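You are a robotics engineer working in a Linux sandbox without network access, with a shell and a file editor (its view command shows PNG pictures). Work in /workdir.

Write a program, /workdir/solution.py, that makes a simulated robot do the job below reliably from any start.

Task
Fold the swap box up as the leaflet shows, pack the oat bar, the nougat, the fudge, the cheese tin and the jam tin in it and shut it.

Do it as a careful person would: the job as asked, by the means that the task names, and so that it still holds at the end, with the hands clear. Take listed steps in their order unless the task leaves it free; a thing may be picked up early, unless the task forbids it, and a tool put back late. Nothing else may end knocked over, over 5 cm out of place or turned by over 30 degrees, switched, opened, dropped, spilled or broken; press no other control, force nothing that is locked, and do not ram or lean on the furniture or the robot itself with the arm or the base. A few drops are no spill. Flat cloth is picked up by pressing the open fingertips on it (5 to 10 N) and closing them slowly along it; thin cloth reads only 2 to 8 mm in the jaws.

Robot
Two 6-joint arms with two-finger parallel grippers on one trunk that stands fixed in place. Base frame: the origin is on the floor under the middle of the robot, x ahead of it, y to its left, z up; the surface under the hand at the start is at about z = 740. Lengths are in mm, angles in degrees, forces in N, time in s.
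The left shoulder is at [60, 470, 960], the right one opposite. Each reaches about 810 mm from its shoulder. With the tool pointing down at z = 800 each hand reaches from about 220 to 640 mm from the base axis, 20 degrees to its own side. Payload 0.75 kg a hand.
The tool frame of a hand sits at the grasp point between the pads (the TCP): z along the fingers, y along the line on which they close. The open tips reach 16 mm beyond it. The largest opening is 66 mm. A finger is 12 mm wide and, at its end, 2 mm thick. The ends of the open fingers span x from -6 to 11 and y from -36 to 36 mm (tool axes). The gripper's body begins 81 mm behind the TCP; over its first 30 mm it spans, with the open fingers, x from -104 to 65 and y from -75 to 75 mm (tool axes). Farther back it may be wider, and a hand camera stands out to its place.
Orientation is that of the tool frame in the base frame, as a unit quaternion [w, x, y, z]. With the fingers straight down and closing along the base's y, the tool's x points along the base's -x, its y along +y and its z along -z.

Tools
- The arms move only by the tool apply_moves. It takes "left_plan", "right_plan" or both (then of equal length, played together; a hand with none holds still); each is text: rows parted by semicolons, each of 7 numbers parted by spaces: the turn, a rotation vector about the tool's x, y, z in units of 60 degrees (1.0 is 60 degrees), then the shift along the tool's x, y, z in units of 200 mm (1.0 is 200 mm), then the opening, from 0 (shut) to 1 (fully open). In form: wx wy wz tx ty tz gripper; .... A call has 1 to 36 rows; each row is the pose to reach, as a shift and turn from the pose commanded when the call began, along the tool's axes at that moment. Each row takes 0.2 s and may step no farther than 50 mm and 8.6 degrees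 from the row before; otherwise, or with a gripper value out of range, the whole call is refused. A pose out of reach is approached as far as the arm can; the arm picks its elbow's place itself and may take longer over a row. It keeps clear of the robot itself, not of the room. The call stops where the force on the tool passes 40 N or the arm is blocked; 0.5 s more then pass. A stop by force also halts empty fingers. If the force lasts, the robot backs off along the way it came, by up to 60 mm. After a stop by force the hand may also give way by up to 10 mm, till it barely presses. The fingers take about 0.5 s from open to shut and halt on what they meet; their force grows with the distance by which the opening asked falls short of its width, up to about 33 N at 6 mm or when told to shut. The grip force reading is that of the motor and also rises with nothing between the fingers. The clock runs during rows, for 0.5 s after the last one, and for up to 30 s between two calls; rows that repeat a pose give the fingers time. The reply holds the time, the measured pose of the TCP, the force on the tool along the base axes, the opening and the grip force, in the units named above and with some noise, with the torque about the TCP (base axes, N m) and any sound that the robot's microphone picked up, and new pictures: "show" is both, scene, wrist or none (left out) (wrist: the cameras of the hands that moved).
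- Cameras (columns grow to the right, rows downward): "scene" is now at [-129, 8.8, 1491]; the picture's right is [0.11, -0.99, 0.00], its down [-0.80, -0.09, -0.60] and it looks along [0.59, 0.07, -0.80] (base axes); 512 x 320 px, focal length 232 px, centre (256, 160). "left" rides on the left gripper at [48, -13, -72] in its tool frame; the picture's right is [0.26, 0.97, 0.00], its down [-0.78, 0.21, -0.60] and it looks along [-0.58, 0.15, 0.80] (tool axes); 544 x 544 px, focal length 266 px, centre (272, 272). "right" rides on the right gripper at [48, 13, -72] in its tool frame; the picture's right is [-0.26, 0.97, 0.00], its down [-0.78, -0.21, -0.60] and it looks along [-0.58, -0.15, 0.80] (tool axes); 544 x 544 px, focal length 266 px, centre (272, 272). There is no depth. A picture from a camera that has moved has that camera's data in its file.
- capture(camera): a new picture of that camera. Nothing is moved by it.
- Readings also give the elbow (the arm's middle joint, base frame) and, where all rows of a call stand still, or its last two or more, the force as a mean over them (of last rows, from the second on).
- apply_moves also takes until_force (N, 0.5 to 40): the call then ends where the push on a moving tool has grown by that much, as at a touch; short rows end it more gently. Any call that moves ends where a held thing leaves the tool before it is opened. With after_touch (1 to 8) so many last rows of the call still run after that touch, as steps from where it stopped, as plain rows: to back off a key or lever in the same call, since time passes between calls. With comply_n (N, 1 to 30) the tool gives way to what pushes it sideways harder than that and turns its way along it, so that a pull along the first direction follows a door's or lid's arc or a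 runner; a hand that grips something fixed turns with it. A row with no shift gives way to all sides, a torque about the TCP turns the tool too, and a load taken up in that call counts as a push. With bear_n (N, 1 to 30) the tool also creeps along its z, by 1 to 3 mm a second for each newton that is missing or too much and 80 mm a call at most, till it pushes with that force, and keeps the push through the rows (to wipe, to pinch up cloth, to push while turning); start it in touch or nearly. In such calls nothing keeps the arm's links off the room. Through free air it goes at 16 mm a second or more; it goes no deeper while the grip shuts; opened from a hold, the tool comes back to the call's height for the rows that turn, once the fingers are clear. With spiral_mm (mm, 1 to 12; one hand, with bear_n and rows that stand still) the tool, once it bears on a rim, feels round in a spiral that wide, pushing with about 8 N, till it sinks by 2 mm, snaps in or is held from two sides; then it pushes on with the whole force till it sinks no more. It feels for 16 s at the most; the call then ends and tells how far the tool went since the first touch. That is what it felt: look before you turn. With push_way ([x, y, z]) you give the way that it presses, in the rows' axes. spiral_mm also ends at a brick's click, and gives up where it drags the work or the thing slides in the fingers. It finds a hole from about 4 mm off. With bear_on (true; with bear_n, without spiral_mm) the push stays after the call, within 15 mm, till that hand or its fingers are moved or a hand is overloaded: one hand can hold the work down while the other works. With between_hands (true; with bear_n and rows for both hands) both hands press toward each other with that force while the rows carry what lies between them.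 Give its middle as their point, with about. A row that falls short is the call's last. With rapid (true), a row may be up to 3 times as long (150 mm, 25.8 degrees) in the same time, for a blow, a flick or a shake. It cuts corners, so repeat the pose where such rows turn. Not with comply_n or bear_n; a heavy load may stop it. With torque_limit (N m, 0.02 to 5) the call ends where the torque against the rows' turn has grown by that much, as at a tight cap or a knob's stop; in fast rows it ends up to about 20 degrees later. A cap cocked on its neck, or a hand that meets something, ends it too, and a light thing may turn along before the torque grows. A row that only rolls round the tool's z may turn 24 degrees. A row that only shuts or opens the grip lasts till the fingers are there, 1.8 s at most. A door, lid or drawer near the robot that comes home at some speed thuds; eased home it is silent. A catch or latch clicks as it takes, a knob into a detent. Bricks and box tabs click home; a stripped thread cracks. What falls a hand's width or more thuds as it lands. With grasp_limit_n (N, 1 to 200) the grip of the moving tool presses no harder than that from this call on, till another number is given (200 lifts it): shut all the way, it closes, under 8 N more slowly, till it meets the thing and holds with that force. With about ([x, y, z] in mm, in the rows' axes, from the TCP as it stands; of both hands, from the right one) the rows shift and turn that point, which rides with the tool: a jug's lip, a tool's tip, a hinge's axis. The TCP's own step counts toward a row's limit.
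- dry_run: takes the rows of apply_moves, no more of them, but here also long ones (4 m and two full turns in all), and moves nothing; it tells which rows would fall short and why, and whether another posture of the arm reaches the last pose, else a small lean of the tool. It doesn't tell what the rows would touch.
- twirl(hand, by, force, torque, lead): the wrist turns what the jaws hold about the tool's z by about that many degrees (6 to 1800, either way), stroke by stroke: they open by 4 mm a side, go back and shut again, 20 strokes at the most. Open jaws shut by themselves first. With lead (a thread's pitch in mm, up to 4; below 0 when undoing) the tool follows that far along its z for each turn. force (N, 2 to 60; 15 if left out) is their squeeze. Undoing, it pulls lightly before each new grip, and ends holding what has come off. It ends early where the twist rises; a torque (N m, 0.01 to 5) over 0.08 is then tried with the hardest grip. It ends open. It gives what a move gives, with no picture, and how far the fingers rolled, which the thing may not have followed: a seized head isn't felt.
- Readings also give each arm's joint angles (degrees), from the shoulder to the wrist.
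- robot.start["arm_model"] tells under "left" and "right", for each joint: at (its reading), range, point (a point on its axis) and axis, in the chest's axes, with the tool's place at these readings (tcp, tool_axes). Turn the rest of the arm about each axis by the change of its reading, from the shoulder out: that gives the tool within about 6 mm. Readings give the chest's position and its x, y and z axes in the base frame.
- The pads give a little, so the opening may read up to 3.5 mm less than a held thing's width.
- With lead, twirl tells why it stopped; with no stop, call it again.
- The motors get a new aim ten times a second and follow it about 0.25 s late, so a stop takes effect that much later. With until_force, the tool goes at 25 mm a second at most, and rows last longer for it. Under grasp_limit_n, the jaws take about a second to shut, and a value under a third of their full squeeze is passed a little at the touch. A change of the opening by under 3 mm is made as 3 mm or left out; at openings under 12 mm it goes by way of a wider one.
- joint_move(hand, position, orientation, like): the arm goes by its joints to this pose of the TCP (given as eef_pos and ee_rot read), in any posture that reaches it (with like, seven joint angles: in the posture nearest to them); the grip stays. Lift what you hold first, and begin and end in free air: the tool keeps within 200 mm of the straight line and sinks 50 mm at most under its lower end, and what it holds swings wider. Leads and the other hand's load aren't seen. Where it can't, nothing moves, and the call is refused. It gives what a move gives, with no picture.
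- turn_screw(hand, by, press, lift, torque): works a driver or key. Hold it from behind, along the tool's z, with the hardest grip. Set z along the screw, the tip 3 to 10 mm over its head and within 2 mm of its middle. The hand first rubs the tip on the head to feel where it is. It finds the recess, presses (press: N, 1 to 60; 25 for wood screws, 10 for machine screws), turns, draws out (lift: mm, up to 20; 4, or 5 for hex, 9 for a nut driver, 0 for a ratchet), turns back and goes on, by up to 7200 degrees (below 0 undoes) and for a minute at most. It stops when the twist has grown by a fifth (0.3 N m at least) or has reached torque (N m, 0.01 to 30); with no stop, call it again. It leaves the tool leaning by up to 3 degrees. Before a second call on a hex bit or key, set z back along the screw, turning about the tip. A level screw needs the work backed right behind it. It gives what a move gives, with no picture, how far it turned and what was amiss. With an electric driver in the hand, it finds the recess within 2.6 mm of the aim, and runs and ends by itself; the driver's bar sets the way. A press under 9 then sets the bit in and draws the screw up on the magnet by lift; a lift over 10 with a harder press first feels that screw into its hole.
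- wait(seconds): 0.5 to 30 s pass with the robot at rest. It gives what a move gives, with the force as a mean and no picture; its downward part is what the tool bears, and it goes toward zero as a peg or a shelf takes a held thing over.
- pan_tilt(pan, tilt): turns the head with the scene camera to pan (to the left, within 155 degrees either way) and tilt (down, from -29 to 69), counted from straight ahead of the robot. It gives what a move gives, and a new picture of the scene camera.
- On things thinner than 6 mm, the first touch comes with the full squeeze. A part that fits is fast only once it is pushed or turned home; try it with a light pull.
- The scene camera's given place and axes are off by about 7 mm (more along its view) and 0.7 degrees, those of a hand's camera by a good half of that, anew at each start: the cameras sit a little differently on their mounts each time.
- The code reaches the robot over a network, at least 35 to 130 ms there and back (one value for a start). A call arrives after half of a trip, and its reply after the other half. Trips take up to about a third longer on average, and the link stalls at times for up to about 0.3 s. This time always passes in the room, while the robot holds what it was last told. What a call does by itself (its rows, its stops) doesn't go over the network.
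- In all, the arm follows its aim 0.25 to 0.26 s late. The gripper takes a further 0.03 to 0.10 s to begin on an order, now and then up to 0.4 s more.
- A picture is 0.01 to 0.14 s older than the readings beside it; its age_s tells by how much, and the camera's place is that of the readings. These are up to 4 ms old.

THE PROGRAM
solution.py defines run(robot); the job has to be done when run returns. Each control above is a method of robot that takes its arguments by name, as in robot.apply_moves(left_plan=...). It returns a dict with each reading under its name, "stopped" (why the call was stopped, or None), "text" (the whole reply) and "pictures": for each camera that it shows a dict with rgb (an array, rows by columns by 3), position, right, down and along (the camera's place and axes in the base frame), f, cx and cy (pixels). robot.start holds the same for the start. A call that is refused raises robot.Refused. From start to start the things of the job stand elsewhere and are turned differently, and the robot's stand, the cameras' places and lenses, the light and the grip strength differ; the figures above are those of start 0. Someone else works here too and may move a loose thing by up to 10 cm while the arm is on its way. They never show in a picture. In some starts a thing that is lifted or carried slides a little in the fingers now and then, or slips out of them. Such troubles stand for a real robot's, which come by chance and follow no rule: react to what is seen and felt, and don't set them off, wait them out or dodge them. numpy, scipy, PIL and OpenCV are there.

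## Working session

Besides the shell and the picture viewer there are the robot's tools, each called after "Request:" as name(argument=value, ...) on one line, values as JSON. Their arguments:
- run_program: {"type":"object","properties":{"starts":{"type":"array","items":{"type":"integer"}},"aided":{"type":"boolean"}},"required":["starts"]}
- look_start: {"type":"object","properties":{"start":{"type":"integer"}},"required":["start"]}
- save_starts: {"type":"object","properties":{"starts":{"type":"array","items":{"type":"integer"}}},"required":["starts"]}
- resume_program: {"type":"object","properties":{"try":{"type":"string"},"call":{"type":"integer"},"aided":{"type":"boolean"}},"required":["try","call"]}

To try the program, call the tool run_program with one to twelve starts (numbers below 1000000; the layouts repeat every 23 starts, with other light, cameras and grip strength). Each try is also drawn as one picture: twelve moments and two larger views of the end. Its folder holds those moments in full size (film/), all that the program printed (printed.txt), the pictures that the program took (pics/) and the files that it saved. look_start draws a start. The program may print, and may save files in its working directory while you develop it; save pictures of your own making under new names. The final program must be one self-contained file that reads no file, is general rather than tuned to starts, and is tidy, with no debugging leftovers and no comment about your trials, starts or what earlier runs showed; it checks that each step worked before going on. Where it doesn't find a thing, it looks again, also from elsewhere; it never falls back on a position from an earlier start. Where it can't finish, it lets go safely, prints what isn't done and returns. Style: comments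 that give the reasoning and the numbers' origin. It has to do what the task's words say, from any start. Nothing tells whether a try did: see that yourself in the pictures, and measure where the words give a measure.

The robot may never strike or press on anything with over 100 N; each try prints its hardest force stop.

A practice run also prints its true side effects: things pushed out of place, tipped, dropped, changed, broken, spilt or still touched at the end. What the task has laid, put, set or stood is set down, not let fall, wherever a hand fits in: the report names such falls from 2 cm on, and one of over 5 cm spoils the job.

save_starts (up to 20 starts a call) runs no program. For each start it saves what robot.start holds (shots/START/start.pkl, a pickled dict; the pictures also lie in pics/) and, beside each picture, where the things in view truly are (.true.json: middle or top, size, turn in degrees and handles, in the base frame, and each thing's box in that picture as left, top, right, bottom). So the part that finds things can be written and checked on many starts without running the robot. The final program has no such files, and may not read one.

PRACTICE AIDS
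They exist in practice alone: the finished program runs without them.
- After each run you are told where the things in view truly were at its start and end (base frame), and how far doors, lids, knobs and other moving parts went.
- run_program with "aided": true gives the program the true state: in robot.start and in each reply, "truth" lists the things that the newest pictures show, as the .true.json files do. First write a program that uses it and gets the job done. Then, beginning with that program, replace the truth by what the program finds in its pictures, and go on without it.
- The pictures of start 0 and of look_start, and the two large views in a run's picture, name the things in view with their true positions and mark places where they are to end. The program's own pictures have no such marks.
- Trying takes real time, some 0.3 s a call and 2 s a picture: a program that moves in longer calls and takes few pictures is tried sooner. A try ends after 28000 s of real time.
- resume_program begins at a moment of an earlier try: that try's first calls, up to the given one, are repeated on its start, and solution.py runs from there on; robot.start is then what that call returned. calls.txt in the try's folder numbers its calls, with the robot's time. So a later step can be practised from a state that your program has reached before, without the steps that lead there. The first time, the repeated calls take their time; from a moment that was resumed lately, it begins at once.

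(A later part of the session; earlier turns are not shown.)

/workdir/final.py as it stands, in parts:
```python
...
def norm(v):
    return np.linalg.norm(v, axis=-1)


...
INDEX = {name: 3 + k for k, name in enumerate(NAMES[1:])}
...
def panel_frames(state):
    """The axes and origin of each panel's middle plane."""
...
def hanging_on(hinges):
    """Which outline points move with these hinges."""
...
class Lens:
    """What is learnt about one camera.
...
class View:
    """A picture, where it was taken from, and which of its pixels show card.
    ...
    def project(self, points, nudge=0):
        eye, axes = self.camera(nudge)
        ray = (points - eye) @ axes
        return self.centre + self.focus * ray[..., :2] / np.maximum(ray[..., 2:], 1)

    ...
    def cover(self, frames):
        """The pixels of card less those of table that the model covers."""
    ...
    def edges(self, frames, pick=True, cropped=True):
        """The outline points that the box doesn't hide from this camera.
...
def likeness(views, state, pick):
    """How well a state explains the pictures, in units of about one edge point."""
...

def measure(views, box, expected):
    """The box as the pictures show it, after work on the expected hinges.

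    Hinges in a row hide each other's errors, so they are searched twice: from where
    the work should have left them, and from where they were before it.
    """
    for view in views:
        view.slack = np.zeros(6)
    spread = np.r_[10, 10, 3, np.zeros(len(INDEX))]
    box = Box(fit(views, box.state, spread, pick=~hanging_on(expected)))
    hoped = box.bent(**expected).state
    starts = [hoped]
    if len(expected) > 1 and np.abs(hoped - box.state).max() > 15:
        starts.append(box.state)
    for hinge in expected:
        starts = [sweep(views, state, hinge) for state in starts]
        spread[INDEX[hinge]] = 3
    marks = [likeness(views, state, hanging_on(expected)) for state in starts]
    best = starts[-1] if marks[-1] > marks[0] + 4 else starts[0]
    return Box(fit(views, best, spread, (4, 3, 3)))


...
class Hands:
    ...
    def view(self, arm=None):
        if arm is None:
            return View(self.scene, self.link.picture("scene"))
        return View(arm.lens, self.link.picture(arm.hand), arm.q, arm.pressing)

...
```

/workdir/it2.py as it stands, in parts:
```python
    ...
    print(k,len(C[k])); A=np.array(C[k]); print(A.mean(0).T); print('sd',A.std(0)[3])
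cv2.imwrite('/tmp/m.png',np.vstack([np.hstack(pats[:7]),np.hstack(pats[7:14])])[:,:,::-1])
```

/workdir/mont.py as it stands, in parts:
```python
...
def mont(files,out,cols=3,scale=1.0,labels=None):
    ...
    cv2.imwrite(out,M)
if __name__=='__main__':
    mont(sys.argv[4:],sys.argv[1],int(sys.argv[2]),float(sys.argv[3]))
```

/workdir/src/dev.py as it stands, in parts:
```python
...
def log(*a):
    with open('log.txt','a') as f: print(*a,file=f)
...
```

Request:
run_program(starts=[2,3,5,11], aided=true)

```text
start 2: the program ran to its end; ended at 1129 s after 757 calls; force stops 8, the hardest at 42 N; side effects: none; picture: runs/081_start2/film.png
truly, at the start (base frame, mm): swap box middle [411.0, 85.0, 741.0], turned -2.0 degrees; oat bar middle [289.0, -210.0, 749.0], turned -102.0 degrees; swap box inside top [411.0, 87.0, 743.0], turned -2.0 degrees; nougat middle [416.0, -238.0, 749.0], turned -116.0 degrees; fudge middle [505.0, -202.0, 748.0], turned -102.0 degrees; cheese tin middle [319.0, -335.0, 749.0], turned -100.0 degrees; jam tin middle [585.0, -281.0, 749.0], turned -76.0 degrees; swap box left side middle [285.0, 90.0, 741.0], turned to 0.0 degrees (shut 90.0, open 0.0); swap box front wall middle [407.0, -31.0, 741.0], turned to -0.0 degrees (shut 90.0, open 0.0); swap box left front ear middle [281.0, -28.0, 741.0], turned to -0.0 degrees (shut 90.0, open 0.0); swap box wall top middle [406.0, -59.0, 741.0], turned to -0.0 degrees (shut 90.0, open 0.0); swap box inner wall middle [405.0, -86.0, 741.0], turned to 0.0 degrees (shut 90.0, open 0.0); swap box left back ear middle [289.0, 205.0, 741.0], turned to 0.0 degrees (shut 90.0, open 0.0); swap box back wall middle [415.0, 201.0, 741.0], turned to -0.0 degrees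 (shut 90.0, open 0.0); swap box right side middle [537.0, 81.0, 741.0], turned to 0.0 degrees (shut 90.0, open 0.0); swap box right front ear middle [533.0, -37.0, 741.0], turned to -0.0 degrees (shut 90.0, open 0.0)
truly, at the end (base frame, mm): swap box middle [336.0, 94.0, 741.0], turned -2.0 degrees; oat bar middle [289.0, -210.0, 749.0], turned -102.0 degrees; swap box inside top [336.0, 96.0, 743.0], turned -2.0 degrees; nougat middle [416.0, -238.0, 749.0], turned -116.0 degrees; fudge middle [505.0, -202.0, 748.0], turned -102.0 degrees; cheese tin middle [319.0, -335.0, 749.0], turned -100.0 degrees; jam tin middle [585.0, -281.0, 749.0], turned -76.0 degrees; swap box wall top middle [332.0, -28.0, 783.0], turned to 52.5 degrees (shut 90.0, open 0.0); swap box inner wall middle [332.0, -14.0, 806.0], turned to 19.0 degrees (shut 90.0, open 0.0); swap box front wall middle [332.0, -13.0, 761.0], turned to 50.7 degrees (shut 90.0, open 0.0); swap box right front ear middle [404.0, 4.0, 765.0], turned to 91.5 degrees (shut 90.0, open 0.0); swap box left front ear middle [261.0, 8.0, 765.0], turned to 90.6 degrees (shut 90.0, open 0.0); swap box lid middle [343.0, 321.0, 742.0], turned to -0.1 degrees (shut 90.0, open 0.0); swap box lid flap middle [346.0, 428.0, 741.0], turned to 0.0 degrees (shut 90.0, open 0.0); swap box right lid wing middle [459.0, 321.0, 742.0], turned to 0.2 degrees (shut 90.0, open 0.0); swap box right back ear middle [412.0, 178.0, 765.0], turned to 93.1 degrees (shut 90.0, open 0.0)
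truly, parts that move: swap box left side turns from 90 (shut) to 0 (open) degrees: 0 at the start, 0 to 161.5 on the way, 91.8 at the end; swap box front wall turns from 90 (shut) to 0 (open) degrees: -0 at the start, -0.2 to 91 on the way, 50.7 at the end; swap box left front ear turns from 90 (shut) to 0 (open) degrees: -0 at the start, -78.8 to 172 on the way, 90.6 at the end; swap box wall top turns from 90 (shut) to 0 (open) degrees: -0 at the start, -0.4 to 97.7 on the way, 52.5 at the end; swap box inner wall turns from 90 (shut) to 0 (open) degrees: 0 at the start, -0.1 to 38.2 on the way, 19 at the end; swap box left back ear turns from 90 (shut) to 0 (open) degrees: 0 at the start, -78.9 to 172 on the way, 92.9 at the end; swap box back wall turns from 90 (shut) to 0 (open) degrees: -0 at the start, -1.9 to 0.2 on the way, 0 at the end; swap box right side turns from 90 (shut) to 0 (open) degrees: 0 at the start, 0 to 161.2 on the way, 91.8 at the end
Backing off: stopped in row 2 (left hand): the force on the tool passed its limit at 40 N (the readings are from after the stop); the commanded pose is now the measured one
Backing off: stopped in row 3 (right hand): the force on the tool passed its limit at 40 N (the readings are from after the stop); the commanded pose is now the measured one
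Backing off: stopped in row 3 (right hand): the force on the tool passed its limit at 40 N (the readings are from after the stop); the commanded pose is now the measured one
Backing off: stopped in row 1 (right hand): the force on the tool passed its limit at 40 N (the readings are from after the stop); the commanded pose is now the measured one
Backing off: stopped in row 3 (right hand): the force on the tool passed its limit at 42 N (the readings are from after the stop); the commanded pose is now the measured one
Backing off: stopped in row 3 (right hand): the force on the tool passed its limit at 40 N (the readings are from after the stop); the commanded pose is now the measured one
Backing off: stopped in row 3 (right hand): the force on the tool passed its limit at 40 N (the readings are from after the stop); the commanded pose is now the measured one
Backing off: stopped in row 3 (right hand): the force on the tool passed its limit at 40 N (the readings are from after the stop); the commanded pose is now the measured one
NOT DONE 8 inner wall @ 604

start 3: the program ran to its end; ended at 1510 s after 964 calls; force stops 0; side effects: swap box inner is still touched; swap box flap is still touched; swap oats does not stay where it was left; swap cheese does not stay where it was left; swap fudge does not stay where it was left; swap nougat does not stay where it was left; picture: runs/081_start3/film.png
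truly, at the start (base frame, mm): swap box middle [367.0, 98.0, 741.0], turned 4.0 degrees; oat bar middle [361.0, -179.0, 749.0], turned -107.0 degrees; swap box inside top [367.0, 100.0, 743.0], turned 4.0 degrees; nougat middle [462.0, -176.0, 749.0], turned -98.0 degrees; fudge middle [536.0, -118.0, 748.0], turned -63.0 degrees; cheese tin middle [328.0, -335.0, 749.0], turned -85.0 degrees; jam tin middle [451.0, -337.0, 749.0], turned -95.0 degrees; swap box front wall middle [375.0, -18.0, 741.0], turned to -0.0 degrees (shut 90.0, open 0.0); swap box wall top middle [377.0, -46.0, 741.0], turned to -0.0 degrees (shut 90.0, open 0.0); swap box left side middle [241.0, 89.0, 741.0], turned to 0.0 degrees (shut 90.0, open 0.0); swap box inner wall middle [379.0, -73.0, 741.0], turned to 0.0 degrees (shut 90.0, open 0.0); swap box left front ear middle [250.0, -28.0, 741.0], turned to -0.0 degrees (shut 90.0, open 0.0); swap box right side middle [493.0, 107.0, 741.0], turned to 0.0 degrees (shut 90.0, open 0.0); swap box right front ear middle [501.0, -10.0, 741.0], turned to -0.0 degrees (shut 90.0, open 0.0); swap box back wall middle [359.0, 214.0, 741.0], turned to -0.0 degrees (shut 90.0, open 0.0); swap box left back ear middle [233.0, 205.0, 741.0], turned to 0.0 degrees (shut 90.0, open 0.0)
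truly, at the end (base frame, mm): swap box middle [370.0, -128.0, 819.0], turned 0.0 degrees; swap box inside top [370.0, -126.0, 820.0], turned 0.0 degrees; swap box wall top middle [371.0, -195.0, 895.0], turned to 82.3 degrees (shut 90.0, open 0.0); swap box front wall middle [370.0, -206.0, 873.0], turned to 89.3 degrees (shut 90.0, open 0.0); swap box inner wall middle [370.0, -199.0, 871.0], turned to 96.8 degrees (shut 90.0, open 0.0); swap box lid flap middle [370.0, -189.0, 866.0], turned to 103.8 degrees (shut 90.0, open 0.0); swap box lid middle [370.0, -106.0, 860.0], turned to 94.5 degrees (shut 90.0, open 0.0); swap box right side middle [472.0, -120.0, 841.0], turned to 89.6 degrees (shut 90.0, open 0.0); swap box left side middle [268.0, -119.0, 844.0], turned to 89.6 degrees (shut 90.0, open 0.0); swap box left lid wing middle [272.0, -114.0, 844.0], turned to 87.9 degrees (shut 90.0, open 0.0); swap box back wall middle [370.0, -32.0, 811.0], turned to 87.3 degrees (shut 90.0, open 0.0); swap box left back ear middle [296.0, -36.0, 814.0], turned to 89.4 degrees (shut 90.0, open 0.0); video camera middle [430.0, 550.0, 780.0], turned -90.0 degrees; napkin middle [489.0, -580.0, 758.0], its own corners [[439.0, -492.0, 746.0], [400.0, -663.0, 746.0], [579.0, -679.0, 754.0], [580.0, -508.0, 746.0]], 34% lying open; wooden tray middle [490.0, -580.0, 755.0], turned -90.0 degrees; box leaflet middle [731.0, 185.0, 873.0], turned -78.0 degrees
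truly, parts that move: swap box front wall turns from 90 (shut) to 0 (open) degrees: -0 at the start, -0.7 to 91.7 on the way, 89.3 at the end; swap box wall top turns from 90 (shut) to 0 (open) degrees: -0 at the start, -0.4 to 96.3 on the way, 82.3 at the end; swap box left side turns from 90 (shut) to 0 (open) degrees: 0 at the start, 0 to 159.9 on the way, 89.6 at the end; swap box inner wall turns from 90 (shut) to 0 (open) degrees: 0 at the start, -0.1 to 109.9 on the way, 96.8 at the end; swap box left front ear turns from 90 (shut) to 0 (open) degrees: -0 at the start, -74.8 to 172 on the way, 89.6 at the end; swap box right side turns from 90 (shut) to 0 (open) degrees: 0 at the start, 0 to 159.9 on the way, 89.6 at the end; swap box right front ear turns from 90 (shut) to 0 (open) degrees: -0 at the start, -75 to 172 on the way, 89.6 at the end; swap box back wall turns from 90 (shut) to 0 (open) degrees: -0 at the start, -2.3 to 90.5 on the way, 87.3 at the end
Backing off: the box can't be made out
Backing off: the box can't be found
Backing off: the box can't be found
Backing off: the box can't be found
Backing off: the box can't be found
Backing off: the box can't be found
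Backing off: the box can't be found
Backing off: the box can't be found
NOT DONE 18 shutting the lid @ 751

start 5: the program ran to its end; ended at 1666 s after 1016 calls; force stops 2, the hardest at 40 N; side effects: none; picture: runs/081_start5/film.png
truly, at the start (base frame, mm): swap box middle [319.0, 101.0, 741.0], turned 7.0 degrees; oat bar middle [302.0, -193.0, 749.0], turned -68.0 degrees; swap box inside top [319.0, 103.0, 743.0], turned 7.0 degrees; nougat middle [382.0, -195.0, 749.0], turned -113.0 degrees; fudge middle [504.0, -124.0, 748.0], turned -54.0 degrees; cheese tin middle [357.0, -323.0, 749.0], turned -102.0 degrees; jam tin middle [459.0, -329.0, 749.0], turned -96.0 degrees; swap box front wall middle [333.0, -14.0, 741.0], turned to -0.0 degrees (shut 90.0, open 0.0); swap box wall top middle [337.0, -42.0, 741.0], turned to -0.0 degrees (shut 90.0, open 0.0); swap box inner wall middle [340.0, -69.0, 741.0], turned to -0.0 degrees (shut 90.0, open 0.0); swap box right front ear middle [459.0, 0.0, 741.0], turned to -0.0 degrees (shut 90.0, open 0.0); swap box right side middle [444.0, 116.0, 741.0], turned to 0.0 degrees (shut 90.0, open 0.0); swap box left front ear middle [208.0, -31.0, 741.0], turned to -0.0 degrees (shut 90.0, open 0.0); napkin middle [439.0, -580.0, 758.0], its own corners [[389.0, -492.0, 746.0], [350.0, -663.0, 746.0], [529.0, -679.0, 754.0], [530.0, -508.0, 746.0]], 34% lying open; swap box back wall middle [305.0, 216.0, 741.0], turned to -0.0 degrees (shut 90.0, open 0.0); wooden tray middle [440.0, -580.0, 755.0], turned -90.0 degrees
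truly, at the end (base frame, mm): swap box wall top middle [337.0, -16.0, 791.0], turned to 84.6 degrees (shut 90.0, open 0.0); swap box front wall middle [337.0, -20.0, 766.0], turned to 89.4 degrees (shut 90.0, open 0.0); swap box inner wall middle [337.0, -12.0, 767.0], turned to 94.5 degrees (shut 90.0, open 0.0); swap box lid middle [332.0, 79.0, 787.0], turned to 94.6 degrees (shut 90.0, open 0.0); swap box back wall middle [327.0, 165.0, 766.0], turned to 87.6 degrees (shut 90.0, open 0.0); swap box right side middle [433.0, 78.0, 766.0], turned to 90.1 degrees (shut 90.0, open 0.0); video camera middle [379.0, 554.0, 780.0], turned -94.0 degrees; swap box left side middle [231.0, 67.0, 766.0], turned to 90.1 degrees (shut 90.0, open 0.0); swap box left lid wing middle [237.0, 71.0, 768.0], turned to 97.0 degrees (shut 90.0, open 0.0); swap box left back ear middle [253.0, 156.0, 766.0], turned to 89.4 degrees (shut 90.0, open 0.0); napkin middle [439.0, -580.0, 758.0], its own corners [[389.0, -492.0, 746.0], [350.0, -663.0, 746.0], [529.0, -679.0, 754.0], [530.0, -508.0, 746.0]], 34% lying open; wooden tray middle [440.0, -580.0, 755.0], turned -90.0 degrees; box leaflet middle [721.0, 19.0, 873.0], turned -93.0 degrees
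truly, parts that move: swap box front wall turns from 90 (shut) to 0 (open) degrees: -0 at the start, -0.2 to 90.9 on the way, 89.4 at the end; swap box wall top turns from 90 (shut) to 0 (open) degrees: -0 at the start, -0.4 to 98.1 on the way, 84.6 at the end; swap box inner wall turns from 90 (shut) to 0 (open) degrees: -0 at the start, -0.1 to 108.3 on the way, 94.5 at the end; swap box right front ear turns from 90 (shut) to 0 (open) degrees: -0 at the start, -75.8 to 172 on the way, 89.6 at the end; swap box right side turns from 90 (shut) to 0 (open) degrees: 0 at the start, 0 to 160.2 on the way, 90.1 at the end; swap box left front ear turns from 90 (shut) to 0 (open) degrees: -0 at the start, -78.8 to 172 on the way, 89.6 at the end; swap box back wall turns from 90 (shut) to 0 (open) degrees: -0 at the start, -2.4 to 90.6 on the way, 87.6 at the end; swap box right back ear turns from 90 (shut) to 0 (open) degrees: 0 at the start, -75.8 to 172 on the way, 89.5 at the end
Backing off: a pose is out of reach
Backing off: a pose is out of reach
Backing off: the front wall isn't in the jaws
Backing off: the front wall isn't in the jaws
NOT DONE 18 shutting the lid @ 810

start 11: the program ran to its end; ended at 1502 s after 929 calls; force stops 0; side effects: swap box inner is still touched; swap box flap is still touched; swap fudge does not stay where it was left; swap oats does not stay where it was left; swap jam does not stay where it was left; swap nougat does not stay where it was left; picture: runs/081_start11/film.png
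truly, at the start (base frame, mm): swap box middle [384.0, 97.0, 741.0], turned 32.0 degrees; oat bar middle [256.0, -239.0, 749.0], turned -86.0 degrees; swap box inside top [383.0, 98.0, 743.0], turned 32.0 degrees; nougat middle [423.0, -178.0, 749.0], turned -78.0 degrees; fudge middle [504.0, -129.0, 748.0], turned -76.0 degrees; cheese tin middle [292.0, -355.0, 749.0], turned -76.0 degrees; jam tin middle [400.0, -337.0, 749.0], turned -53.0 degrees; swap box left side middle [276.0, 31.0, 741.0], turned to 0.0 degrees (shut 90.0, open 0.0); swap box front wall middle [444.0, -2.0, 741.0], turned to -0.0 degrees (shut 90.0, open 0.0); swap box left front ear middle [338.0, -69.0, 741.0], turned to -0.0 degrees (shut 90.0, open 0.0); swap box wall top middle [459.0, -26.0, 741.0], turned to -0.0 degrees (shut 90.0, open 0.0); swap box inner wall middle [473.0, -49.0, 741.0], turned to -0.0 degrees (shut 90.0, open 0.0); swap box back wall middle [323.0, 196.0, 741.0], turned to -0.0 degrees (shut 90.0, open 0.0); swap box left back ear middle [216.0, 129.0, 741.0], turned to 0.0 degrees (shut 90.0, open 0.0); swap box right side middle [491.0, 163.0, 741.0], turned to 0.0 degrees (shut 90.0, open 0.0); swap box right front ear middle [552.0, 63.0, 741.0], turned to -0.0 degrees (shut 90.0, open 0.0)
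truly, at the end (base frame, mm): swap box middle [370.0, -125.0, 820.0], turned -2.0 degrees; swap box inside top [370.0, -123.0, 821.0], turned -2.0 degrees; swap box wall top middle [370.0, -194.0, 895.0], turned to 82.5 degrees (shut 90.0, open 0.0); swap box front wall middle [369.0, -204.0, 872.0], turned to 89.3 degrees (shut 90.0, open 0.0); swap box inner wall middle [369.0, -197.0, 871.0], turned to 96.6 degrees (shut 90.0, open 0.0); swap box lid flap middle [370.0, -188.0, 866.0], turned to 102.1 degrees (shut 90.0, open 0.0); swap box lid middle [372.0, -104.0, 862.0], turned to 94.5 degrees (shut 90.0, open 0.0); swap box right side middle [472.0, -120.0, 840.0], turned to 89.6 degrees (shut 90.0, open 0.0); swap box left side middle [270.0, -114.0, 847.0], turned to 91.1 degrees (shut 90.0, open 0.0); swap box left lid wing middle [273.0, -109.0, 848.0], turned to 88.1 degrees (shut 90.0, open 0.0); swap box back wall middle [372.0, -29.0, 814.0], turned to 87.3 degrees (shut 90.0, open 0.0); swap box left back ear middle [299.0, -31.0, 818.0], turned to 89.5 degrees (shut 90.0, open 0.0); video camera middle [380.0, 550.0, 780.0], turned -90.0 degrees; napkin middle [439.0, -580.0, 758.0], its own corners [[389.0, -492.0, 746.0], [350.0, -663.0, 746.0], [529.0, -679.0, 754.0], [530.0, -508.0, 746.0]], 34% lying open; wooden tray middle [440.0, -580.0, 755.0], turned -90.0 degrees
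truly, parts that move: swap box left side turns from 90 (shut) to 0 (open) degrees: 0 at the start, 0 to 161.3 on the way, 91.1 at the end; swap box front wall turns from 90 (shut) to 0 (open) degrees: -0 at the start, -0.2 to 90.7 on the way, 89.3 at the end; swap box left front ear turns from 90 (shut) to 0 (open) degrees: -0 at the start, -78.8 to 172 on the way, 89.6 at the end; swap box wall top turns from 90 (shut) to 0 (open) degrees: -0 at the start, -0.5 to 97.8 on the way, 82.5 at the end; swap box inner wall turns from 90 (shut) to 0 (open) degrees: -0 at the start, -0.2 to 110.8 on the way, 96.6 at the end; swap box back wall turns from 90 (shut) to 0 (open) degrees: -0 at the start, -2.4 to 90.6 on the way, 87.3 at the end; swap box left back ear turns from 90 (shut) to 0 (open) degrees: 0 at the start, -78.8 to 172 on the way, 89.5 at the end; swap box right side turns from 90 (shut) to 0 (open) degrees: 0 at the start, 0 to 161.3 on the way, 89.6 at the end
Backing off: the jam tin isn't in the jaws
Backing off: the box can't be made out
Backing off: the box can't be found
Backing off: the box can't be found
Backing off: the box can't be found
NOT DONE 18 shutting the lid @ 733
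```

```bash
cd /workdir
cat > lg.sh <<'E'
#!/bin/bash
# lg.sh run start from [to] : compact log
f=runs/$(printf %03d $1)_start$2/log.txt
sed -n "$([ $3 = 0 ] && echo 1 || echo "/^== $3 /"),/^== ${4:-99} /p" $f | sed 's/  */ /g; s/\[ /[/g; s/(the readings.*//; s/ \]/]/g' | cut -c1-${W:-170}
E
cat > sm.sh <<'E'
#!/bin/bash
# sm.sh run : summary per start (tries per step, flags)
for d in runs/$(printf %03d $1)_start*; do echo "$d: $(awk '/^== /{if(k!="")printf "%s:%d ",k,n; k=$2;n=0} /^-- try/{n++} END{printf "%s:%d",k,n}' $d/log.txt)"; grep -E 'BADLOOK|TROUBLE|LIMIT|TILT' $d/log.txt | sed 's/  */ /g; s/\[ /[/g; s/(the readings.*one//; s/ \]/]/g' | cut -c1-150 | head -${2:-8}; done
E
chmod +x sm.sh lg.sh; ./sm.sh 81 14
```

```text
runs/081_start11: 0:1 1:2 2:2 3:2 4:2 5:2 6:2 7:2 8:1 9:1 10:2 11:2 12:1 13:1 14:1 15:1 16:1 17:2 18:6
#277 twist_ear:1475<ear L e[-9 -9 -2] F[1 -5 6] w2.1 Rs=87 Rfe=-21 fw=2 TILT3
#396 back_wall:1678 R e[1 1 -1] F[10 10 -5] w8.4 bw=-2 box[400 43 3] TILT19
#397 back_wall:1681 L e[-1 0 -3] F[8 1 0] w66.0 TILT19
#398 back_wall:1682 L e[2 -4 2] F[2 0 4] w66.0 TILT19
#543 TROUBLE the jam tin isn't in the jaws ['pack:1808']
#608 look [337 48 2] d[1.9 1.2 -0.2] 139/187 105/121 bw:91/88? lid:76/94 flap:82/85 BADLOOK
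#625 look [338 53 2] d[2.9 6.5 -0.1] 138/186 99/116 bw:91/88 lid:76/95 flap:83/85? BADLOOK
#627 look [340 53 3] d[4.4 6.4 0.2] 137/186 83/114 BADLOOK
#642 look [339 59 3] d[3.9 11.8 0.3] 133/183 103/119 bw:91/88 lid:76/95 flap:82/85? BADLOOK
#644 look [341 59 3] d[5.1 11.7 0.5] 129/175 86/116 BADLOOK
#659 look [340 64 3] d[4.5 17.4 0.4] 137/179 102/117 bw:91/88 lid:76/95 flap:82/85? BADLOOK
#661 look [341 64 3] d[5.3 17.4 0.6] 136/180 85/114 BADLOOK
#676 look [341 69 3] d[5.5 22.4 0.4] 143/186 101/115 bw:91/88 lid:76/95 flap:82/85? BADLOOK
#678 look [342 69 3] d[6.4 22.1 0.5] 141/186 86/115 BADLOOK
runs/081_start2: 0:1 1:2 2:2 3:2 4:2 5:2 6:2 7:3 8:8
#202 twist_ear:1479<ear L e[2 -6 1] F[8 -12 -5] w5.2 Ls=80 Lfe=145 fw=3 bw=-2 TILT3
#382 TROUBLE stopped in row 2 (left hand): the force on the tool passed its limit at 40 N  ['roll_inner_wall:1647', 'inner_wall']
#390 look [345 100 -2] d[2.3 1.6 0.5] 144/156 146/167 fw:47/51 wt:64/51 iw:5/19 BADLOOK
#396 look [327 88 -3] d[-4.7 0.8 -0.2] 105/110 11/13 BADLOOK
#398 look [344 90 -2] d[4.1 -0.4 1.1] 131/152 14/14 BADLOOK
#421 TROUBLE stopped in row 3 (right hand): the force on the tool passed its limit at 40 N  ['roll_inner_wall:1647', 'inner_wall']
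#429 look [344 89 -2] d[2.8 1.1 0.6] 108/175 79/134 fw:49/51 wt:64/52 iw:5/19 Rfe=93 BADLOOK
#449 TROUBLE stopped in row 3 (right hand): the force on the tool passed its limit at 40 N  ['roll_inner_wall:1647', 'inner_wall']
#457 look [344 89 -2] d[1.7 1. 0.4] 148/161 136/136 fw:49/51 wt:64/52 iw:5/19 BADLOOK
#479 TROUBLE stopped in row 1 (right hand): the force on the tool passed its limit at 40 N  ['roll_inner_wall:1647', 'inner_wall']
#487 look [345 88 -2] d[1.1 0.8 0.4] 142/152 173/173 fw:49/51 wt:64/52 iw:5/19 BADLOOK
#507 TROUBLE stopped in row 3 (right hand): the force on the tool passed its limit at 42 N  ['roll_inner_wall:1647', 'inner_wall']
#515 look [346 87 -2] d[0.1 1.6 0.1] 147/158 137/146 fw:46/51 wt:68/52 iw:3/19 BADLOOK
#521 look [343 90 -1] d[4.6 0.4 1.2] 118/139 14/14 BADLOOK
runs/081_start3: 0:1 1:2 2:2 3:2 4:2 5:2 6:2 7:2 8:1 9:1 10:2 11:2 12:1 13:3 14:1 15:1 16:1 17:1 18:2
#268 twist_ear:1475<ear L e[-9 -10 -2] F[-5 1 6] w1.9 Rs=86 Rfe=-21 fw=3 box[349 164 0] TILT3
#392 back_wall:1678 R e[0 1 -2] F[11 9 -6] w8.1 bw=-2 box[402 41 3] TILT19
#393 back_wall:1681 L e[-2 0 -2] F[6 1 0] w65.9 TILT19
#394 back_wall:1682 L e[4 -4 1] F[1 1 3] w65.9 TILT19
#624 look [345 48 3] d[1.6 1.8 0.4] 139/191 85/110 bw:90/88? lid:77/94 flap:82/85 BADLOOK
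#643 rise:1132<release_wall R e[-1 0 -6] F[1 3 -8] w25.5 flap=98 box[336 44 2] TILT17
#644 reach:1140<aim_camera L e[0 1 -1] F[1 -1 0] w65.9 TILT17
#645 aim_camera:1077<look L e[-1 1 -1] F[0 2 -2] w65.9 Lw=91 TILT17
#645 TROUBLE the box can't be made out ['look:1094', 'carry', 'shut']
#645 look [335 55 2] d[1.1 8. 0.2] 29/142 9/74 55/80 TILT17 BADLOOK
#646 park:1146<reach R e[-1 -1 -5] F[8 7 -6] w25.5 flap=100 TILT17
#647 reach:1140<aim_camera L e[1 -2 7] F[-1 7 -3] w65.9 Lw=89 TILT17
#648 aim_camera:1077<look L e[1 -4 1] F[2 -3 3] w65.9 TILT17
#648 TROUBLE the box can't be made out ['look:1094', 'recover']
runs/081_start5: 0:1 1:2 2:2 3:2 4:2 5:2 6:2 7:2 8:1 9:1 10:2 11:5 12:1 13:1 14:2 15:1 16:1 17:2 18:8
#268 twist_ear:1479<ear L e[-6 -8 0] F[-10 7 3] w4.6 Rs=83 Rfe=146 fw=3 box[335 172 4] TILT3
#390 back_wall:1678 R e[0 0 1] F[10 9 -5] w8.4 bw=-2 box[396 47 4] TILT19
#391 back_wall:1681 L e[-1 -1 -2] F[8 1 0] w65.7 TILT19
#392 back_wall:1682 L e[1 1 0] F[2 0 2] w65.7 TILT19
#444 TROUBLE a pose is out of reach ['squeeze:1523', 'wing']
#446 TROUBLE a pose is out of reach ['back_off:1159', 'recover']
#465 TROUBLE a pose is out of reach ['squeeze:1523', 'wing']
#467 TROUBLE a pose is out of reach ['back_off:1159', 'recover']
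#470 TROUBLE a pose is out of reach ['back_off:1159', 'recover']
#472 TROUBLE a pose is out of reach ['back_off:1159', 'recover']
#663 look [338 54 2] d[-1.6 2.7 -0.1] 118/157 95/117 bw:91/88? lid:76/94 flap:82/85 BADLOOK
#680 look [342 60 2] d[3. 8.4 0.] 114/162 94/115 bw:91/88 lid:76/95 flap:82/85? BADLOOK
#682 look [343 59 2] d[3.6 7.8 0.1] 110/162 69/89 BADLOOK
#697 look [344 66 2] d[4.8 15. 0.] 137/184 95/116 bw:91/88 lid:76/95 flap:82/85? BADLOOK
```

```bash
cd /workdir; ./lg.sh 81 2 7 | head -75
```

```text
== 7 front wall @290 t590
-- try @290
#298 drag:1233<bring L e[2 1 0] F[2 5 8] w0.0 box[335 160 -3]
#299 drag:1234<bring L e[1 0 0] F[3 0 6] w0.0 
#299 look [341 151 -3] d[1.1 -0.1 0.3] 62/62 18/19 37/49 
#305 touch:1177<brace L e[2 0 -8] F[-2 2 10] w0.0 box[335 158 -3]
#309 look [343 150 -3] d[1. 0.8 0.3] 111/111 19/19 111/113 
#312 prise:1385<front_wall R e[-6 -3 -12] F[0 -2 9] w66.0 
#313 prise:1385<front_wall R e[-6 -3 0] F[1 1 6] w66.0 
#314 prise:1386<front_wall L e[2 0 0] F[-2 5 20] w0.0 
#315 prise:1387<front_wall R e[-13 0 -1] F[-7 -16 6] w66.0 
#316 prise:1390<front_wall R e[-2 0 3] F[8 6 -6] w66.0 fw=3
#317 prise:1394<front_wall R e[-2 0 3] F[8 5 -7] w66.0 
#318 prise:1401<front_wall R e[-16 12 8] F[1 1 -5] w65.8 fw=-0
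#319 prise:1401<front_wall R e[-15 11 9] F[1 -1 -5] w65.8 
#320 prise:1401<front_wall R e[-16 11 9] F[-3 -6 -2] w65.8 
#321 prise:1406<front_wall L e[2 0 0] F[-2 4 19] w0.0 
#322 prise:1407<front_wall R e[-3 1 3] F[8 12 -2] w65.8 
#323 prise:1408<front_wall R e[-5 -1 2] F[1 2 4] w65.8 
#324 prise:1410<front_wall L e[0 0 0] F[-6 3 20] w0.0 
#327 look [343 149 -3] d[1. 0.9 0.1] 112/112 17/17 111/113 fw:0/-0 
-- try @327
#330 prise:1385<front_wall R e[-4 -3 -12] F[-1 -3 11] w66.0 
#331 prise:1385<front_wall R e[-4 -3 0] F[0 1 6] w66.0 
#332 prise:1386<front_wall L e[0 -1 0] F[-5 5 22] w0.0 
#333 prise:1387<front_wall R e[-6 -1 0] F[-4 -13 8] w66.0 
#334 prise:1390<front_wall R e[-5 0 1] F[4 1 -6] w66.0 fw=2
#335 prise:1394<front_wall R e[-6 0 1] F[3 1 -6] w66.0 
#336 prise:1401<front_wall R e[-2 1 3] F[1 -5 -5] w66.0 fw=13 wt=8 iw=7
#337 prise:1401<front_wall R e[-2 0 -1] F[3 -3 -6] w66.0 fw=18 wt=10
#338 prise:1401<front_wall R e[-2 1 1] F[-1 -8 -3] w66.0 fw=26 iw=9
#339 prise:1406<front_wall L e[0 -1 0] F[-3 5 20] w0.0 
#340 prise:1407<front_wall R e[-2 -1 0] F[6 13 -4] w65.8 fw=6 wt=-0 iw=-0
#341 prise:1408<front_wall R e[-1 -2 0] F[1 3 3] w65.8 
#342 prise:1410<front_wall L e[0 0 0] F[-2 2 19] w0.0 
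#345 look [343 149 -3] d[1.2 0.9 0.2] 118/119 14/17 87/93 fw:6/6 
-- try @345
#348 front_wall:1582 R e[-2 -1 -13] F[-3 -4 7] w49.1 
#349 front_wall:1582 R e[-2 0 0] F[-4 -7 8] w49.7 
#350 front_wall:1584 R e[-4 1 0] F[-1 -2 -3] w50.2 fw=10
#351 front_wall:1587 R e[2 -4 -4] F[-5 -12 4] w50.7 fw=72 wt=1
#352 front_wall:1589 R e[-1 2 -1] F[5 5 -6] w49.9 fw=33
#355 look [344 150 -3] d[0.9 1.3 0.] 124/126 5/8 91/93 fw:34/33 
== 8 inner wall @355 t720
-- try @355
#356 rise:1127<reach L e[1 -1 1] F[-7 2 4] w0.0 box[337 156 -3]
#363 drag:1233<bring L e[0 1 0] F[-2 8 12] w0.0 fw=30 box[330 102 -3]
#364 drag:1234<bring L e[1 0 0] F[-6 6 11] w0.0 
#364 look [336 91 -4] d[-1.3 -2.1 -0.] 90/97 14/17 
#374 look [337 91 -4] d[-0.5 -1.8 -0.] 101/111 8/13 86/101 
#377 roll_inner_wall:1641<inner_wall R e[-4 0 -1] F[-5 -9 3] w49.9 fw=91 wt=7 iw=6 box[336 104 -2]
#378 roll_inner_wall:1647<inner_wall R e[-3 -1 -3] F[-4 -10 8] w52.8 Lfe=98 Rfe=98 wt=39 iw=12
#379 roll_inner_wall:1647<inner_wall R e[-3 1 -3] F[-1 -5 5] w54.3 Lfe=102 Rfe=102 wt=41
#380 roll_inner_wall:1647<inner_wall R e[-3 0 0] F[-5 -9 9] w49.4 wt=72 iw=14
#381 roll_inner_wall:1647<inner_wall R e[-1 2 3] F[-4 -7 10] w41.3 Lfe=93 Rs=92 Rfe=93 wt=98 iw=27
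#382 roll_inner_wall:1647<inner_wall R e[-2 7 9] F[6 13 0] w33.3 iw=38 !!stopped in row 2 (left hand): the force on the tool passed its limit at 40 N 
#382 TROUBLE stopped in row 2 (left hand): the force on the tool passed its limit at 40 N 
#383 back_off:1158<recover R e[0 0 0] F[1 0 -4] w53.8 Lfe=91 Rfe=91 fw=87 wt=92 iw=33
#384 back_off:1159<recover R e[2 2 13] F[6 12 -4] w53.3 fw=56 wt=54 iw=19
#385 rise:1132<back_off R e[0 0 13] F[1 1 -5] w53.3 Ls=92 fw=51 wt=51 box[336 106 -2]
#386 back_off:1159<recover L e[4 -1 4] F[6 -4 -7] w0.0 
#390 look [345 100 -2] d[2.3 1.6 0.5] 144/156 146/167 fw:47/51 wt:64/51 iw:5/19 BADLOOK
-- try @390
#395 drag:1233<bring L e[-2 -3 0] F[2 4 7] w0.0 fw=49 box[326 97 -2]
#396 drag:1234<bring L e[-2 -4 0] F[1 0 6] w0.0 
#396 look [327 88 -3] d[-4.7 0.8 -0.2] 105/110 11/13 BADLOOK
#397 drag:1233<bring L e[-3 -4 0] F[-10 0 10] w0.0 box[332 99 -2]
#398 drag:1234<bring L e[-2 -4 0] F[-3 1 9] w0.0 
#398 look [344 90 -2] d[4.1 -0.4 1.1] 131/152 14/14 BADLOOK
#406 brace:1193<inner_wall L e[3 0 0] F[-3 3 20] w0.0 box[334 96 -2]
#408 look [342 89 -2] d[1.3 1.1 0.3] 124/151 8/11 57/64 
#411 roll_inner_wall:1641<inner_wall R e[-5 6 1] F[-4 -8 4] w49.9 fw=62 wt=57
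#412 roll_inner_wall:1647<inner_wall R e[-4 8 9] F[-3 -8 17] w54.1 fw=70 wt=91
#413 roll_inner_wall:1647<inner_wall R e[-4 8 9] F[-5 -5 18] w53.0 
#414 roll_inner_wall:1647<inner_wall R e[-4 8 8] F[-5 -4 22] w52.5 Lfe=89
```

```bash
cd /workdir; ./lg.sh 81 3 8 9; ./lg.sh 81 5 8 9
```

```text
== 8 inner wall @331 t658
-- try @331
#332 rise:1127<reach L e[2 -2 1] F[-4 3 6] w0.0 box[348 150 0]
#339 drag:1233<bring L e[1 -1 0] F[-3 9 12] w0.0 box[338 88 -1]
#340 drag:1234<bring L e[2 -1 0] F[-4 5 11] w0.0 
#340 look [338 90 -1] d[2.1 -1.7 0.] 129/140 13/28 
#341 rise:1127<drag L e[1 -3 0] F[-4 3 5] w0.0 fw=34 box[339 86 -1]
#350 look [339 85 -1] d[2. -1.6 -0.1] 145/151 1/1 73/97 
#353 roll_inner_wall:1641<inner_wall R e[-1 0 0] F[-5 -10 3] w50.7 Lfe=100 Rfe=100 fw=91 wt=11 iw=9
#354 roll_inner_wall:1647<inner_wall R e[0 0 0] F[-3 -8 6] w53.6 Lfe=107 Rfe=107 wt=40 iw=13
#355 roll_inner_wall:1647<inner_wall R e[0 -2 2] F[-7 -10 10] w50.7 Lfe=106 Rfe=104 wt=67 iw=16
#356 roll_inner_wall:1647<inner_wall R e[2 4 14] F[-9 -12 21] w41.1 Lfe=103 Rfe=102 wt=51 iw=52
#357 roll_inner_wall:1647<inner_wall R e[2 -5 -8] F[-4 -7 5] w41.4 Lfe=90 Rs=88 Rfe=90 fw=88 wt=80 iw=63
#358 roll_inner_wall:1647<inner_wall R e[2 -3 -7] F[0 0 3] w41.4 iw=59
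#359 roll_inner_wall:1647<inner_wall R e[2 -2 -6] F[0 1 -1] w41.4 
#360 roll_inner_wall:1647<inner_wall R e[3 -2 0] F[-7 -7 5] w30.0 wt=93 iw=64
#361 inner_wall:1606 R e[3 3 4] F[-3 -8 8] w27.8 Rs=90 wt=95 iw=61
#362 inner_wall:1607 R e[1 3 -2] F[-3 -3 6] w27.4 wt=96
#363 inner_wall:1607 R e[1 3 0] F[-2 -5 8] w27.4 
#364 inner_wall:1608 R e[1 3 0] F[-5 -8 6] w27.4 
#365 inner_wall:1611 R e[3 -3 0] F[-6 -9 8] w8.9 fw=90 wt=70 iw=110
#366 inner_wall:1614 R e[2 1 0] F[10 16 -6] w9.2 
#367 inner_wall:1614 R e[4 -1 0] F[-9 -20 5] w10.4 wt=78 iw=102 box[342 84 0]
#368 inner_wall:1614 R e[4 1 0] F[9 15 -6] w8.9 
#369 inner_wall:1614 R e[5 -1 0] F[-8 -21 5] w10.4 wt=80 iw=100 !!heard: click, click
#370 inner_wall:1615 R e[5 0 0] F[9 14 -6] w8.1 
#371 inner_wall:1616 R e[2 0 0] F[2 2 -5] w30.3 
#372 rise:1132<reach R e[1 -1 1] F[1 2 -6] w30.3 Ls=90
#374 look [342 88 0] d[2.3 1.4 0.2] 118/175 6/6 97/112 fw:89/90 
== 9 back wall @374 t728
== 8 inner wall @329 t694
-- try @329
#337 drag:1233<bring L e[2 5 0] F[-1 9 13] w0.0 box[333 98 6]
#338 drag:1234<bring L e[2 3 0] F[-6 11 17] w0.0 
#338 look [338 93 5] d[0.6 -1.4 -0.3] 104/106 7/11 
#342 reach:1140<touch L e[1 1 1] F[-5 5 1] w0.0 fw=31
#345 touch:1177<brace L e[-1 2 0] F[-2 3 13] w0.0 box[334 96 6]
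#348 look [340 91 5] d[1. -1.6 -0.3] 115/115 1/2 80/101 
#351 roll_inner_wall:1641<inner_wall R e[1 -1 1] F[-6 -10 2] w50.2 fw=91 wt=10 iw=8
#352 roll_inner_wall:1647<inner_wall R e[2 -1 0] F[-5 -9 6] w53.1 Lfe=101 Rfe=98 wt=38 iw=13
#353 roll_inner_wall:1647<inner_wall R e[2 -2 -1] F[-6 -6 6] w50.6 Lfe=98 wt=75
#354 roll_inner_wall:1647<inner_wall R e[3 -2 2] F[-7 -7 8] w40.9 Lfe=92 Rs=91 Rfe=93 wt=98 iw=26
#355 roll_inner_wall:1647<inner_wall R e[5 -2 3] F[-8 -5 6] w29.8 iw=59
#356 roll_inner_wall:1647<inner_wall R e[5 -2 3] F[1 5 7] w29.8 Lfe=91 Rfe=91
#357 roll_inner_wall:1647<inner_wall R e[5 -2 1] F[-2 -2 7] w30.0 
#358 roll_inner_wall:1647<inner_wall R e[4 -2 0] F[-1 0 6] w30.0 
#359 inner_wall:1606 R e[1 4 4] F[-6 -6 5] w29.4 fw=89 iw=58
#360 inner_wall:1607 R e[1 4 -2] F[-6 -7 10] w29.0 
#361 inner_wall:1607 R e[1 4 0] F[-4 -4 7] w29.0 
#362 inner_wall:1608 R e[1 4 0] F[-4 -4 8] w29.0 
#363 inner_wall:1611 R e[2 -2 0] F[-1 0 10] w8.8 fw=90 wt=72 iw=108
#364 inner_wall:1614 R e[2 2 -1] F[11 16 -7] w9.0 
#365 inner_wall:1614 R e[1 -1 0] F[-12 -17 5] w10.3 wt=78 iw=102
#366 inner_wall:1614 R e[2 1 0] F[9 14 -5] w9.0 
#367 inner_wall:1614 R e[2 -1 0] F[-11 -18 6] w10.5 wt=81 iw=100 !!heard: click, click
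#368 inner_wall:1615 R e[2 1 0] F[10 14 -5] w8.4 box[336 96 6]
#369 inner_wall:1616 R e[1 1 -1] F[0 0 -5] w30.2 
#370 rise:1132<reach R e[1 0 0] F[0 1 -5] w30.2 Ls=90
#372 look [338 95 5] d[-2.4 1.9 -0.7] 94/137 2/3 93/100 fw:87/90 
== 9 back wall @372 t767
```

```bash
cd /workdir; ls -la --time-style=full-iso runs/081_start*/state.pkl solution.py | awk '{print $7,$9}'; cat mont.py
cat > vl.py <<'E'
"""vl.py cols scale run_start:call:view[:t|g]  -> /tmp/m.png ; load(f) for offline tests"""
import pickle,glob,sys,numpy as np,cv2,importlib
import final as F
from mont import mont
np.set_printoptions(precision=1,suppress=True,linewidth=200)
def load(f):
    d=pickle.load(open(f,'rb')); L={}
    for n,(e,c,t) in d['lenses'].items(): l=L[n]=F.Lens(n); l.errors,l.card,l.table=e,c,t
    d['V']=[F.View(L[n],p,q,pr) for n,p,q,pr in d['shots']]; d['L']=L
    d['xt']=np.r_[d['tpose']+d['gauge'],[d['true'][k] for k in F.INDEX]]
    return d
def path(r,n): 
    a,b=r.split('_'); return glob.glob('/workdir/runs/%03d_start%s/looks/%04d_*.pkl'%(int(a),b,int(n)))[0]
def draw(d,k,x=None,z=2):
    im=cv2.resize(d['shots'][k][1]['rgb'][:,:,::-1].copy(),None,fx=z,fy=z,interpolation=cv2.INTER_CUBIC); v=d['V'][k]
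    if x is not None:
        e=v.edges(F.panel_frames(x))
        for p,b in zip(e.pixel,e.backed): cv2.circle(im,tuple(np.round((p+.5)*z-.5).astype(int).tolist()),2,(255,0,0) if b else (0,0,255),-1)
    return im
if __name__=='__main__':
    ims=[];lab=[]
    for a in sys.argv[3:]:
        r,n,k,*m=a.split(':'); d=load(path(r,n)); im=draw(d,int(k),{'t':d['xt'],'g':d.get('got')}[m[0]] if m else None)
        if d['shots'][int(k)][0]=='scene':
            c=d['V'][int(k)].project(np.r_[d['xt'][:2],770])*2; x0,y0=int(np.clip(c[0]-200,0,624)),int(np.clip(c[1]-160,0,240)); im=cv2.resize(im[y0:y0+400,x0:x0+400],(1088,1088),interpolation=cv2.INTER_CUBIC)
        ims.append(im); lab.append(a)
    mont(ims,'/tmp/m.png',int(sys.argv[1]),float(sys.argv[2]),lab)
E
python3 vl.py 2 0.6 81_5:663:0:t 81_5:663:1:t 81_5:663:0:g 81_5:663:1:g
```

```text
00:27:51.206223257 runs/081_start11/state.pkl
00:20:22.092455187 runs/081_start2/state.pkl
00:29:51.338227648 runs/081_start3/state.pkl
00:28:29.554224659 runs/081_start5/state.pkl
00:00:50.964756732 solution.py
import sys,cv2,numpy as np
def mont(files,out,cols=3,scale=1.0,labels=None):
    ims=[cv2.imread(f) if isinstance(f,str) else f for f in files]
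    ims=[cv2.resize(i,None,fx=scale,fy=scale,interpolation=cv2.INTER_CUBIC if scale>1 else cv2.INTER_AREA) for i in ims]
    h=max(i.shape[0] for i in ims);w=max(i.shape[1] for i in ims)
    rows=(len(ims)+cols-1)//cols
    M=np.zeros((rows*h,cols*w,3),np.uint8)
    for k,i in enumerate(ims):
        r,c=divmod(k,cols);M[r*h:r*h+i.shape[0],c*w:c*w+i.shape[1]]=i
        l=labels[k] if labels else (files[k][-28:] if isinstance(files[k],str) else str(k))
        cv2.putText(M,l,(c*w+3,r*h+14),0,0.45,(0,255,255),1)
    cv2.imwrite(out,M)
if __name__=='__main__':
    mont(sys.argv[4:],sys.argv[1],int(sys.argv[2]),float(sys.argv[3]))
```

View /tmp/m.png

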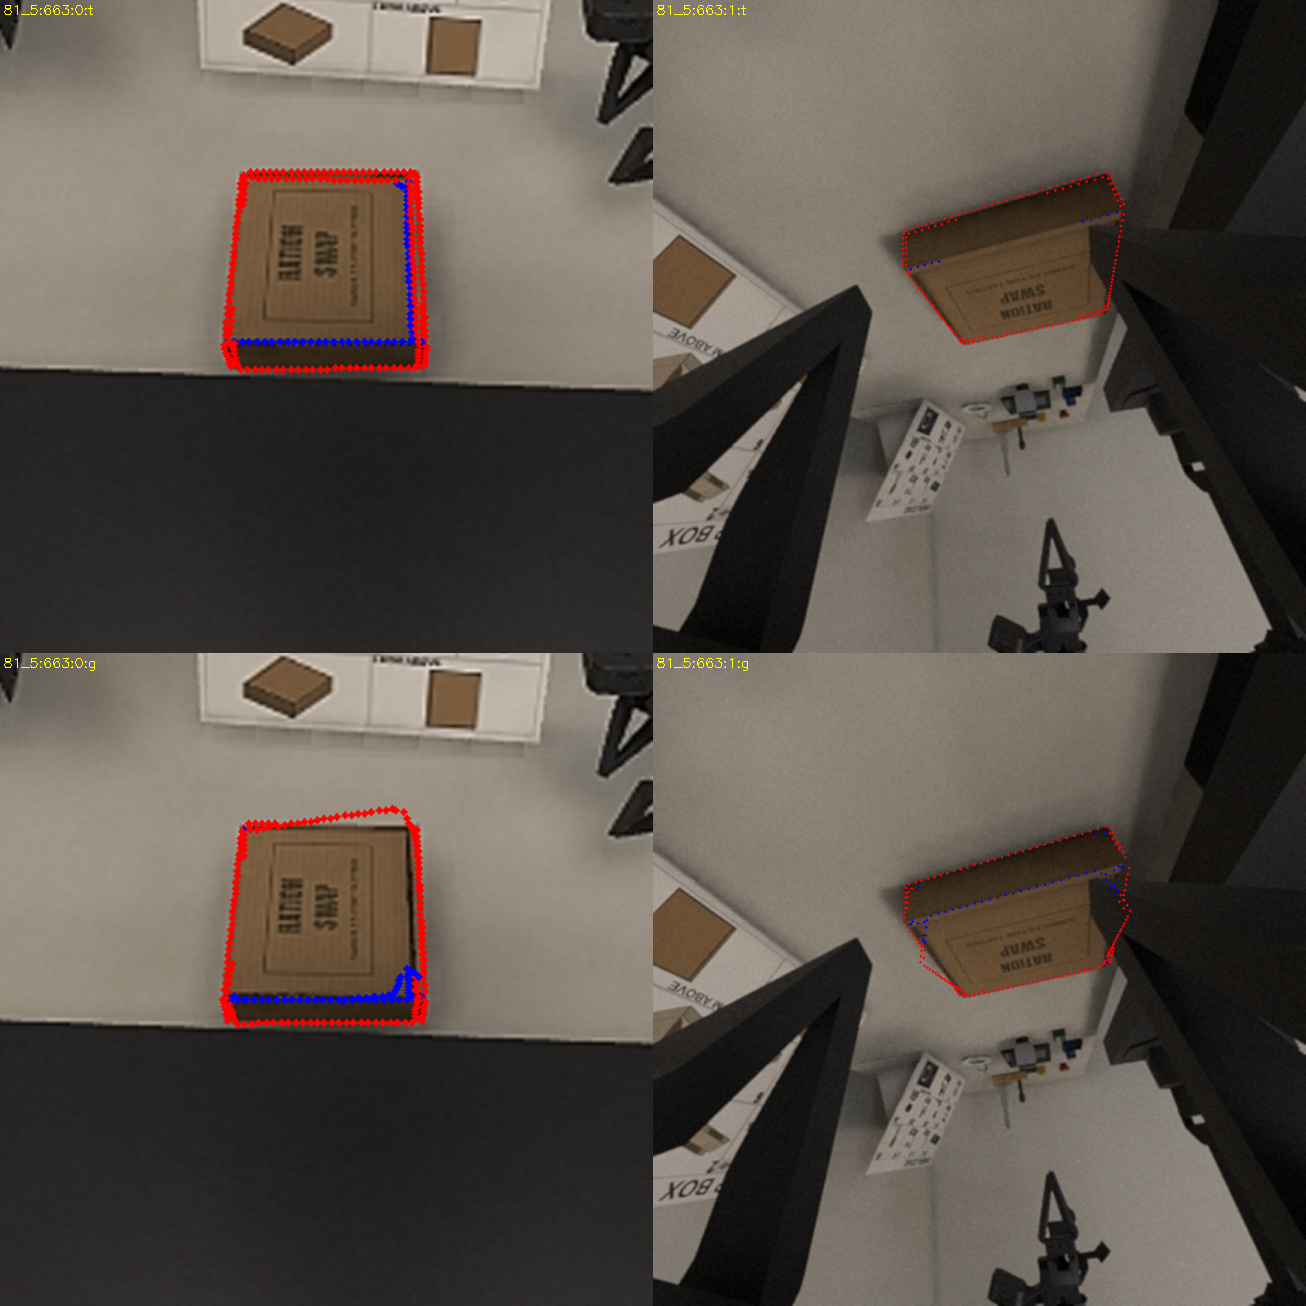

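```bash
cd /workdir; cat > /tmp/t1.py <<'E'
import sys; sys.path.insert(0,'/workdir')
from vl import *; from final import *
for a in ['81_5:663','81_3:624','81_11:608']:
    d=load(path(*a.split(':'))); x=d['got'].copy(); print(a,d['prior'].round(),d['expected'])
    for lid in (70,76,82,86,90,94,98):
        x[INDEX['back_wall']]=88; x[INDEX['lid']]=lid; fr=panel_frames(x); o=[]
        for v in d['V']:
            sc=norm(v.eye-fr[1][0])/v.focus; tr=min(1,1.5/sc); c=tr*v.cover(fr)*sc**2/150; e=v.edges(fr,hanging_on(['lid']))
            o+=[c,likeness([v],x,hanging_on(['lid']))-c,len(e.index),likeness([v],x,True)-c]
        print(lid,np.array(o))
E
OMP_NUM_THREADS=1 python3 /tmp/t1.py
```

```text
81_5:663 [334.  54.   2.  86.  97.  95.  86.  95.  96.  87.  82.  97.  27.   0.  59.  93.  94.] {'back_wall': 88, 'lid': 94, 'flap': 85}
70 [ 97.6  16.5 106.   44.6 233.2  14.  108.   46.1]
76 [100.8  18.7 101.   47.3 236.7  23.8 118.   56.5]
82 [103.7  15.9  70.   46.5 239.5  24.3 105.   61.4]
86 [105.3  16.8  65.   49.7 241.2  27.5  90.   69.9]
90 [106.   15.9  58.   53.2 241.7  18.7  35.   64.3]
94 [106.   13.6  57.   52.  241.7  18.   29.   63.6]
98 [106.    9.6  37.   56.9 241.7  18.   29.   63.6]
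81_3:624 [337.  53.   2.  81.  96.  95.  85.  95.  93.  89.  82.  97.  27.   0.  56.  89.  92.] {'back_wall': 88, 'lid': 94, 'flap': 85}
70 [ 96.8  19.  110.   56.5 234.   16.3 108.   41.9]
76 [100.3  21.1 105.   58.6 237.4  20.1 112.   47.6]
82 [102.8  16.7  73.   54.8 241.2  21.2  97.   52.7]
86 [104.3  17.3  65.   58.3 243.   26.2  81.   60.2]
90 [104.7  16.3  60.   60.9 244.   19.8  34.   54.6]
94 [104.7  15.4  56.   62.  244.1  19.3  30.   53.9]
98 [104.7  10.3  37.   66.5 244.1  19.   28.   54.3]
81_11:608 [333.  53.   3.  82.  96.  95.  87.  96.  94.  88.  82.  97.  27.   0.  56.  89.  90.] {'back_wall': 88, 'lid': 94, 'flap': 85}
70 [ 92.9  17.6 108.   52.6 226.   13.9 110.   42.9]
76 [ 95.9  19.3 103.   54.2 229.   20.5 116.   51.6]
82 [ 99.1  15.7  70.   52.8 232.1  23.3 100.   57.3]
86 [100.9  17.4  66.   55.4 234.   30.4  82.   67.7]
90 [102.1  16.6  60.   58.9 234.4  20.2  35.   59. ]
94 [102.1  16.   60.   60.4 234.4  18.3  30.   57.1]
98 [102.1  11.   40.   64.2 234.6  18.3  28.   57.1]
```

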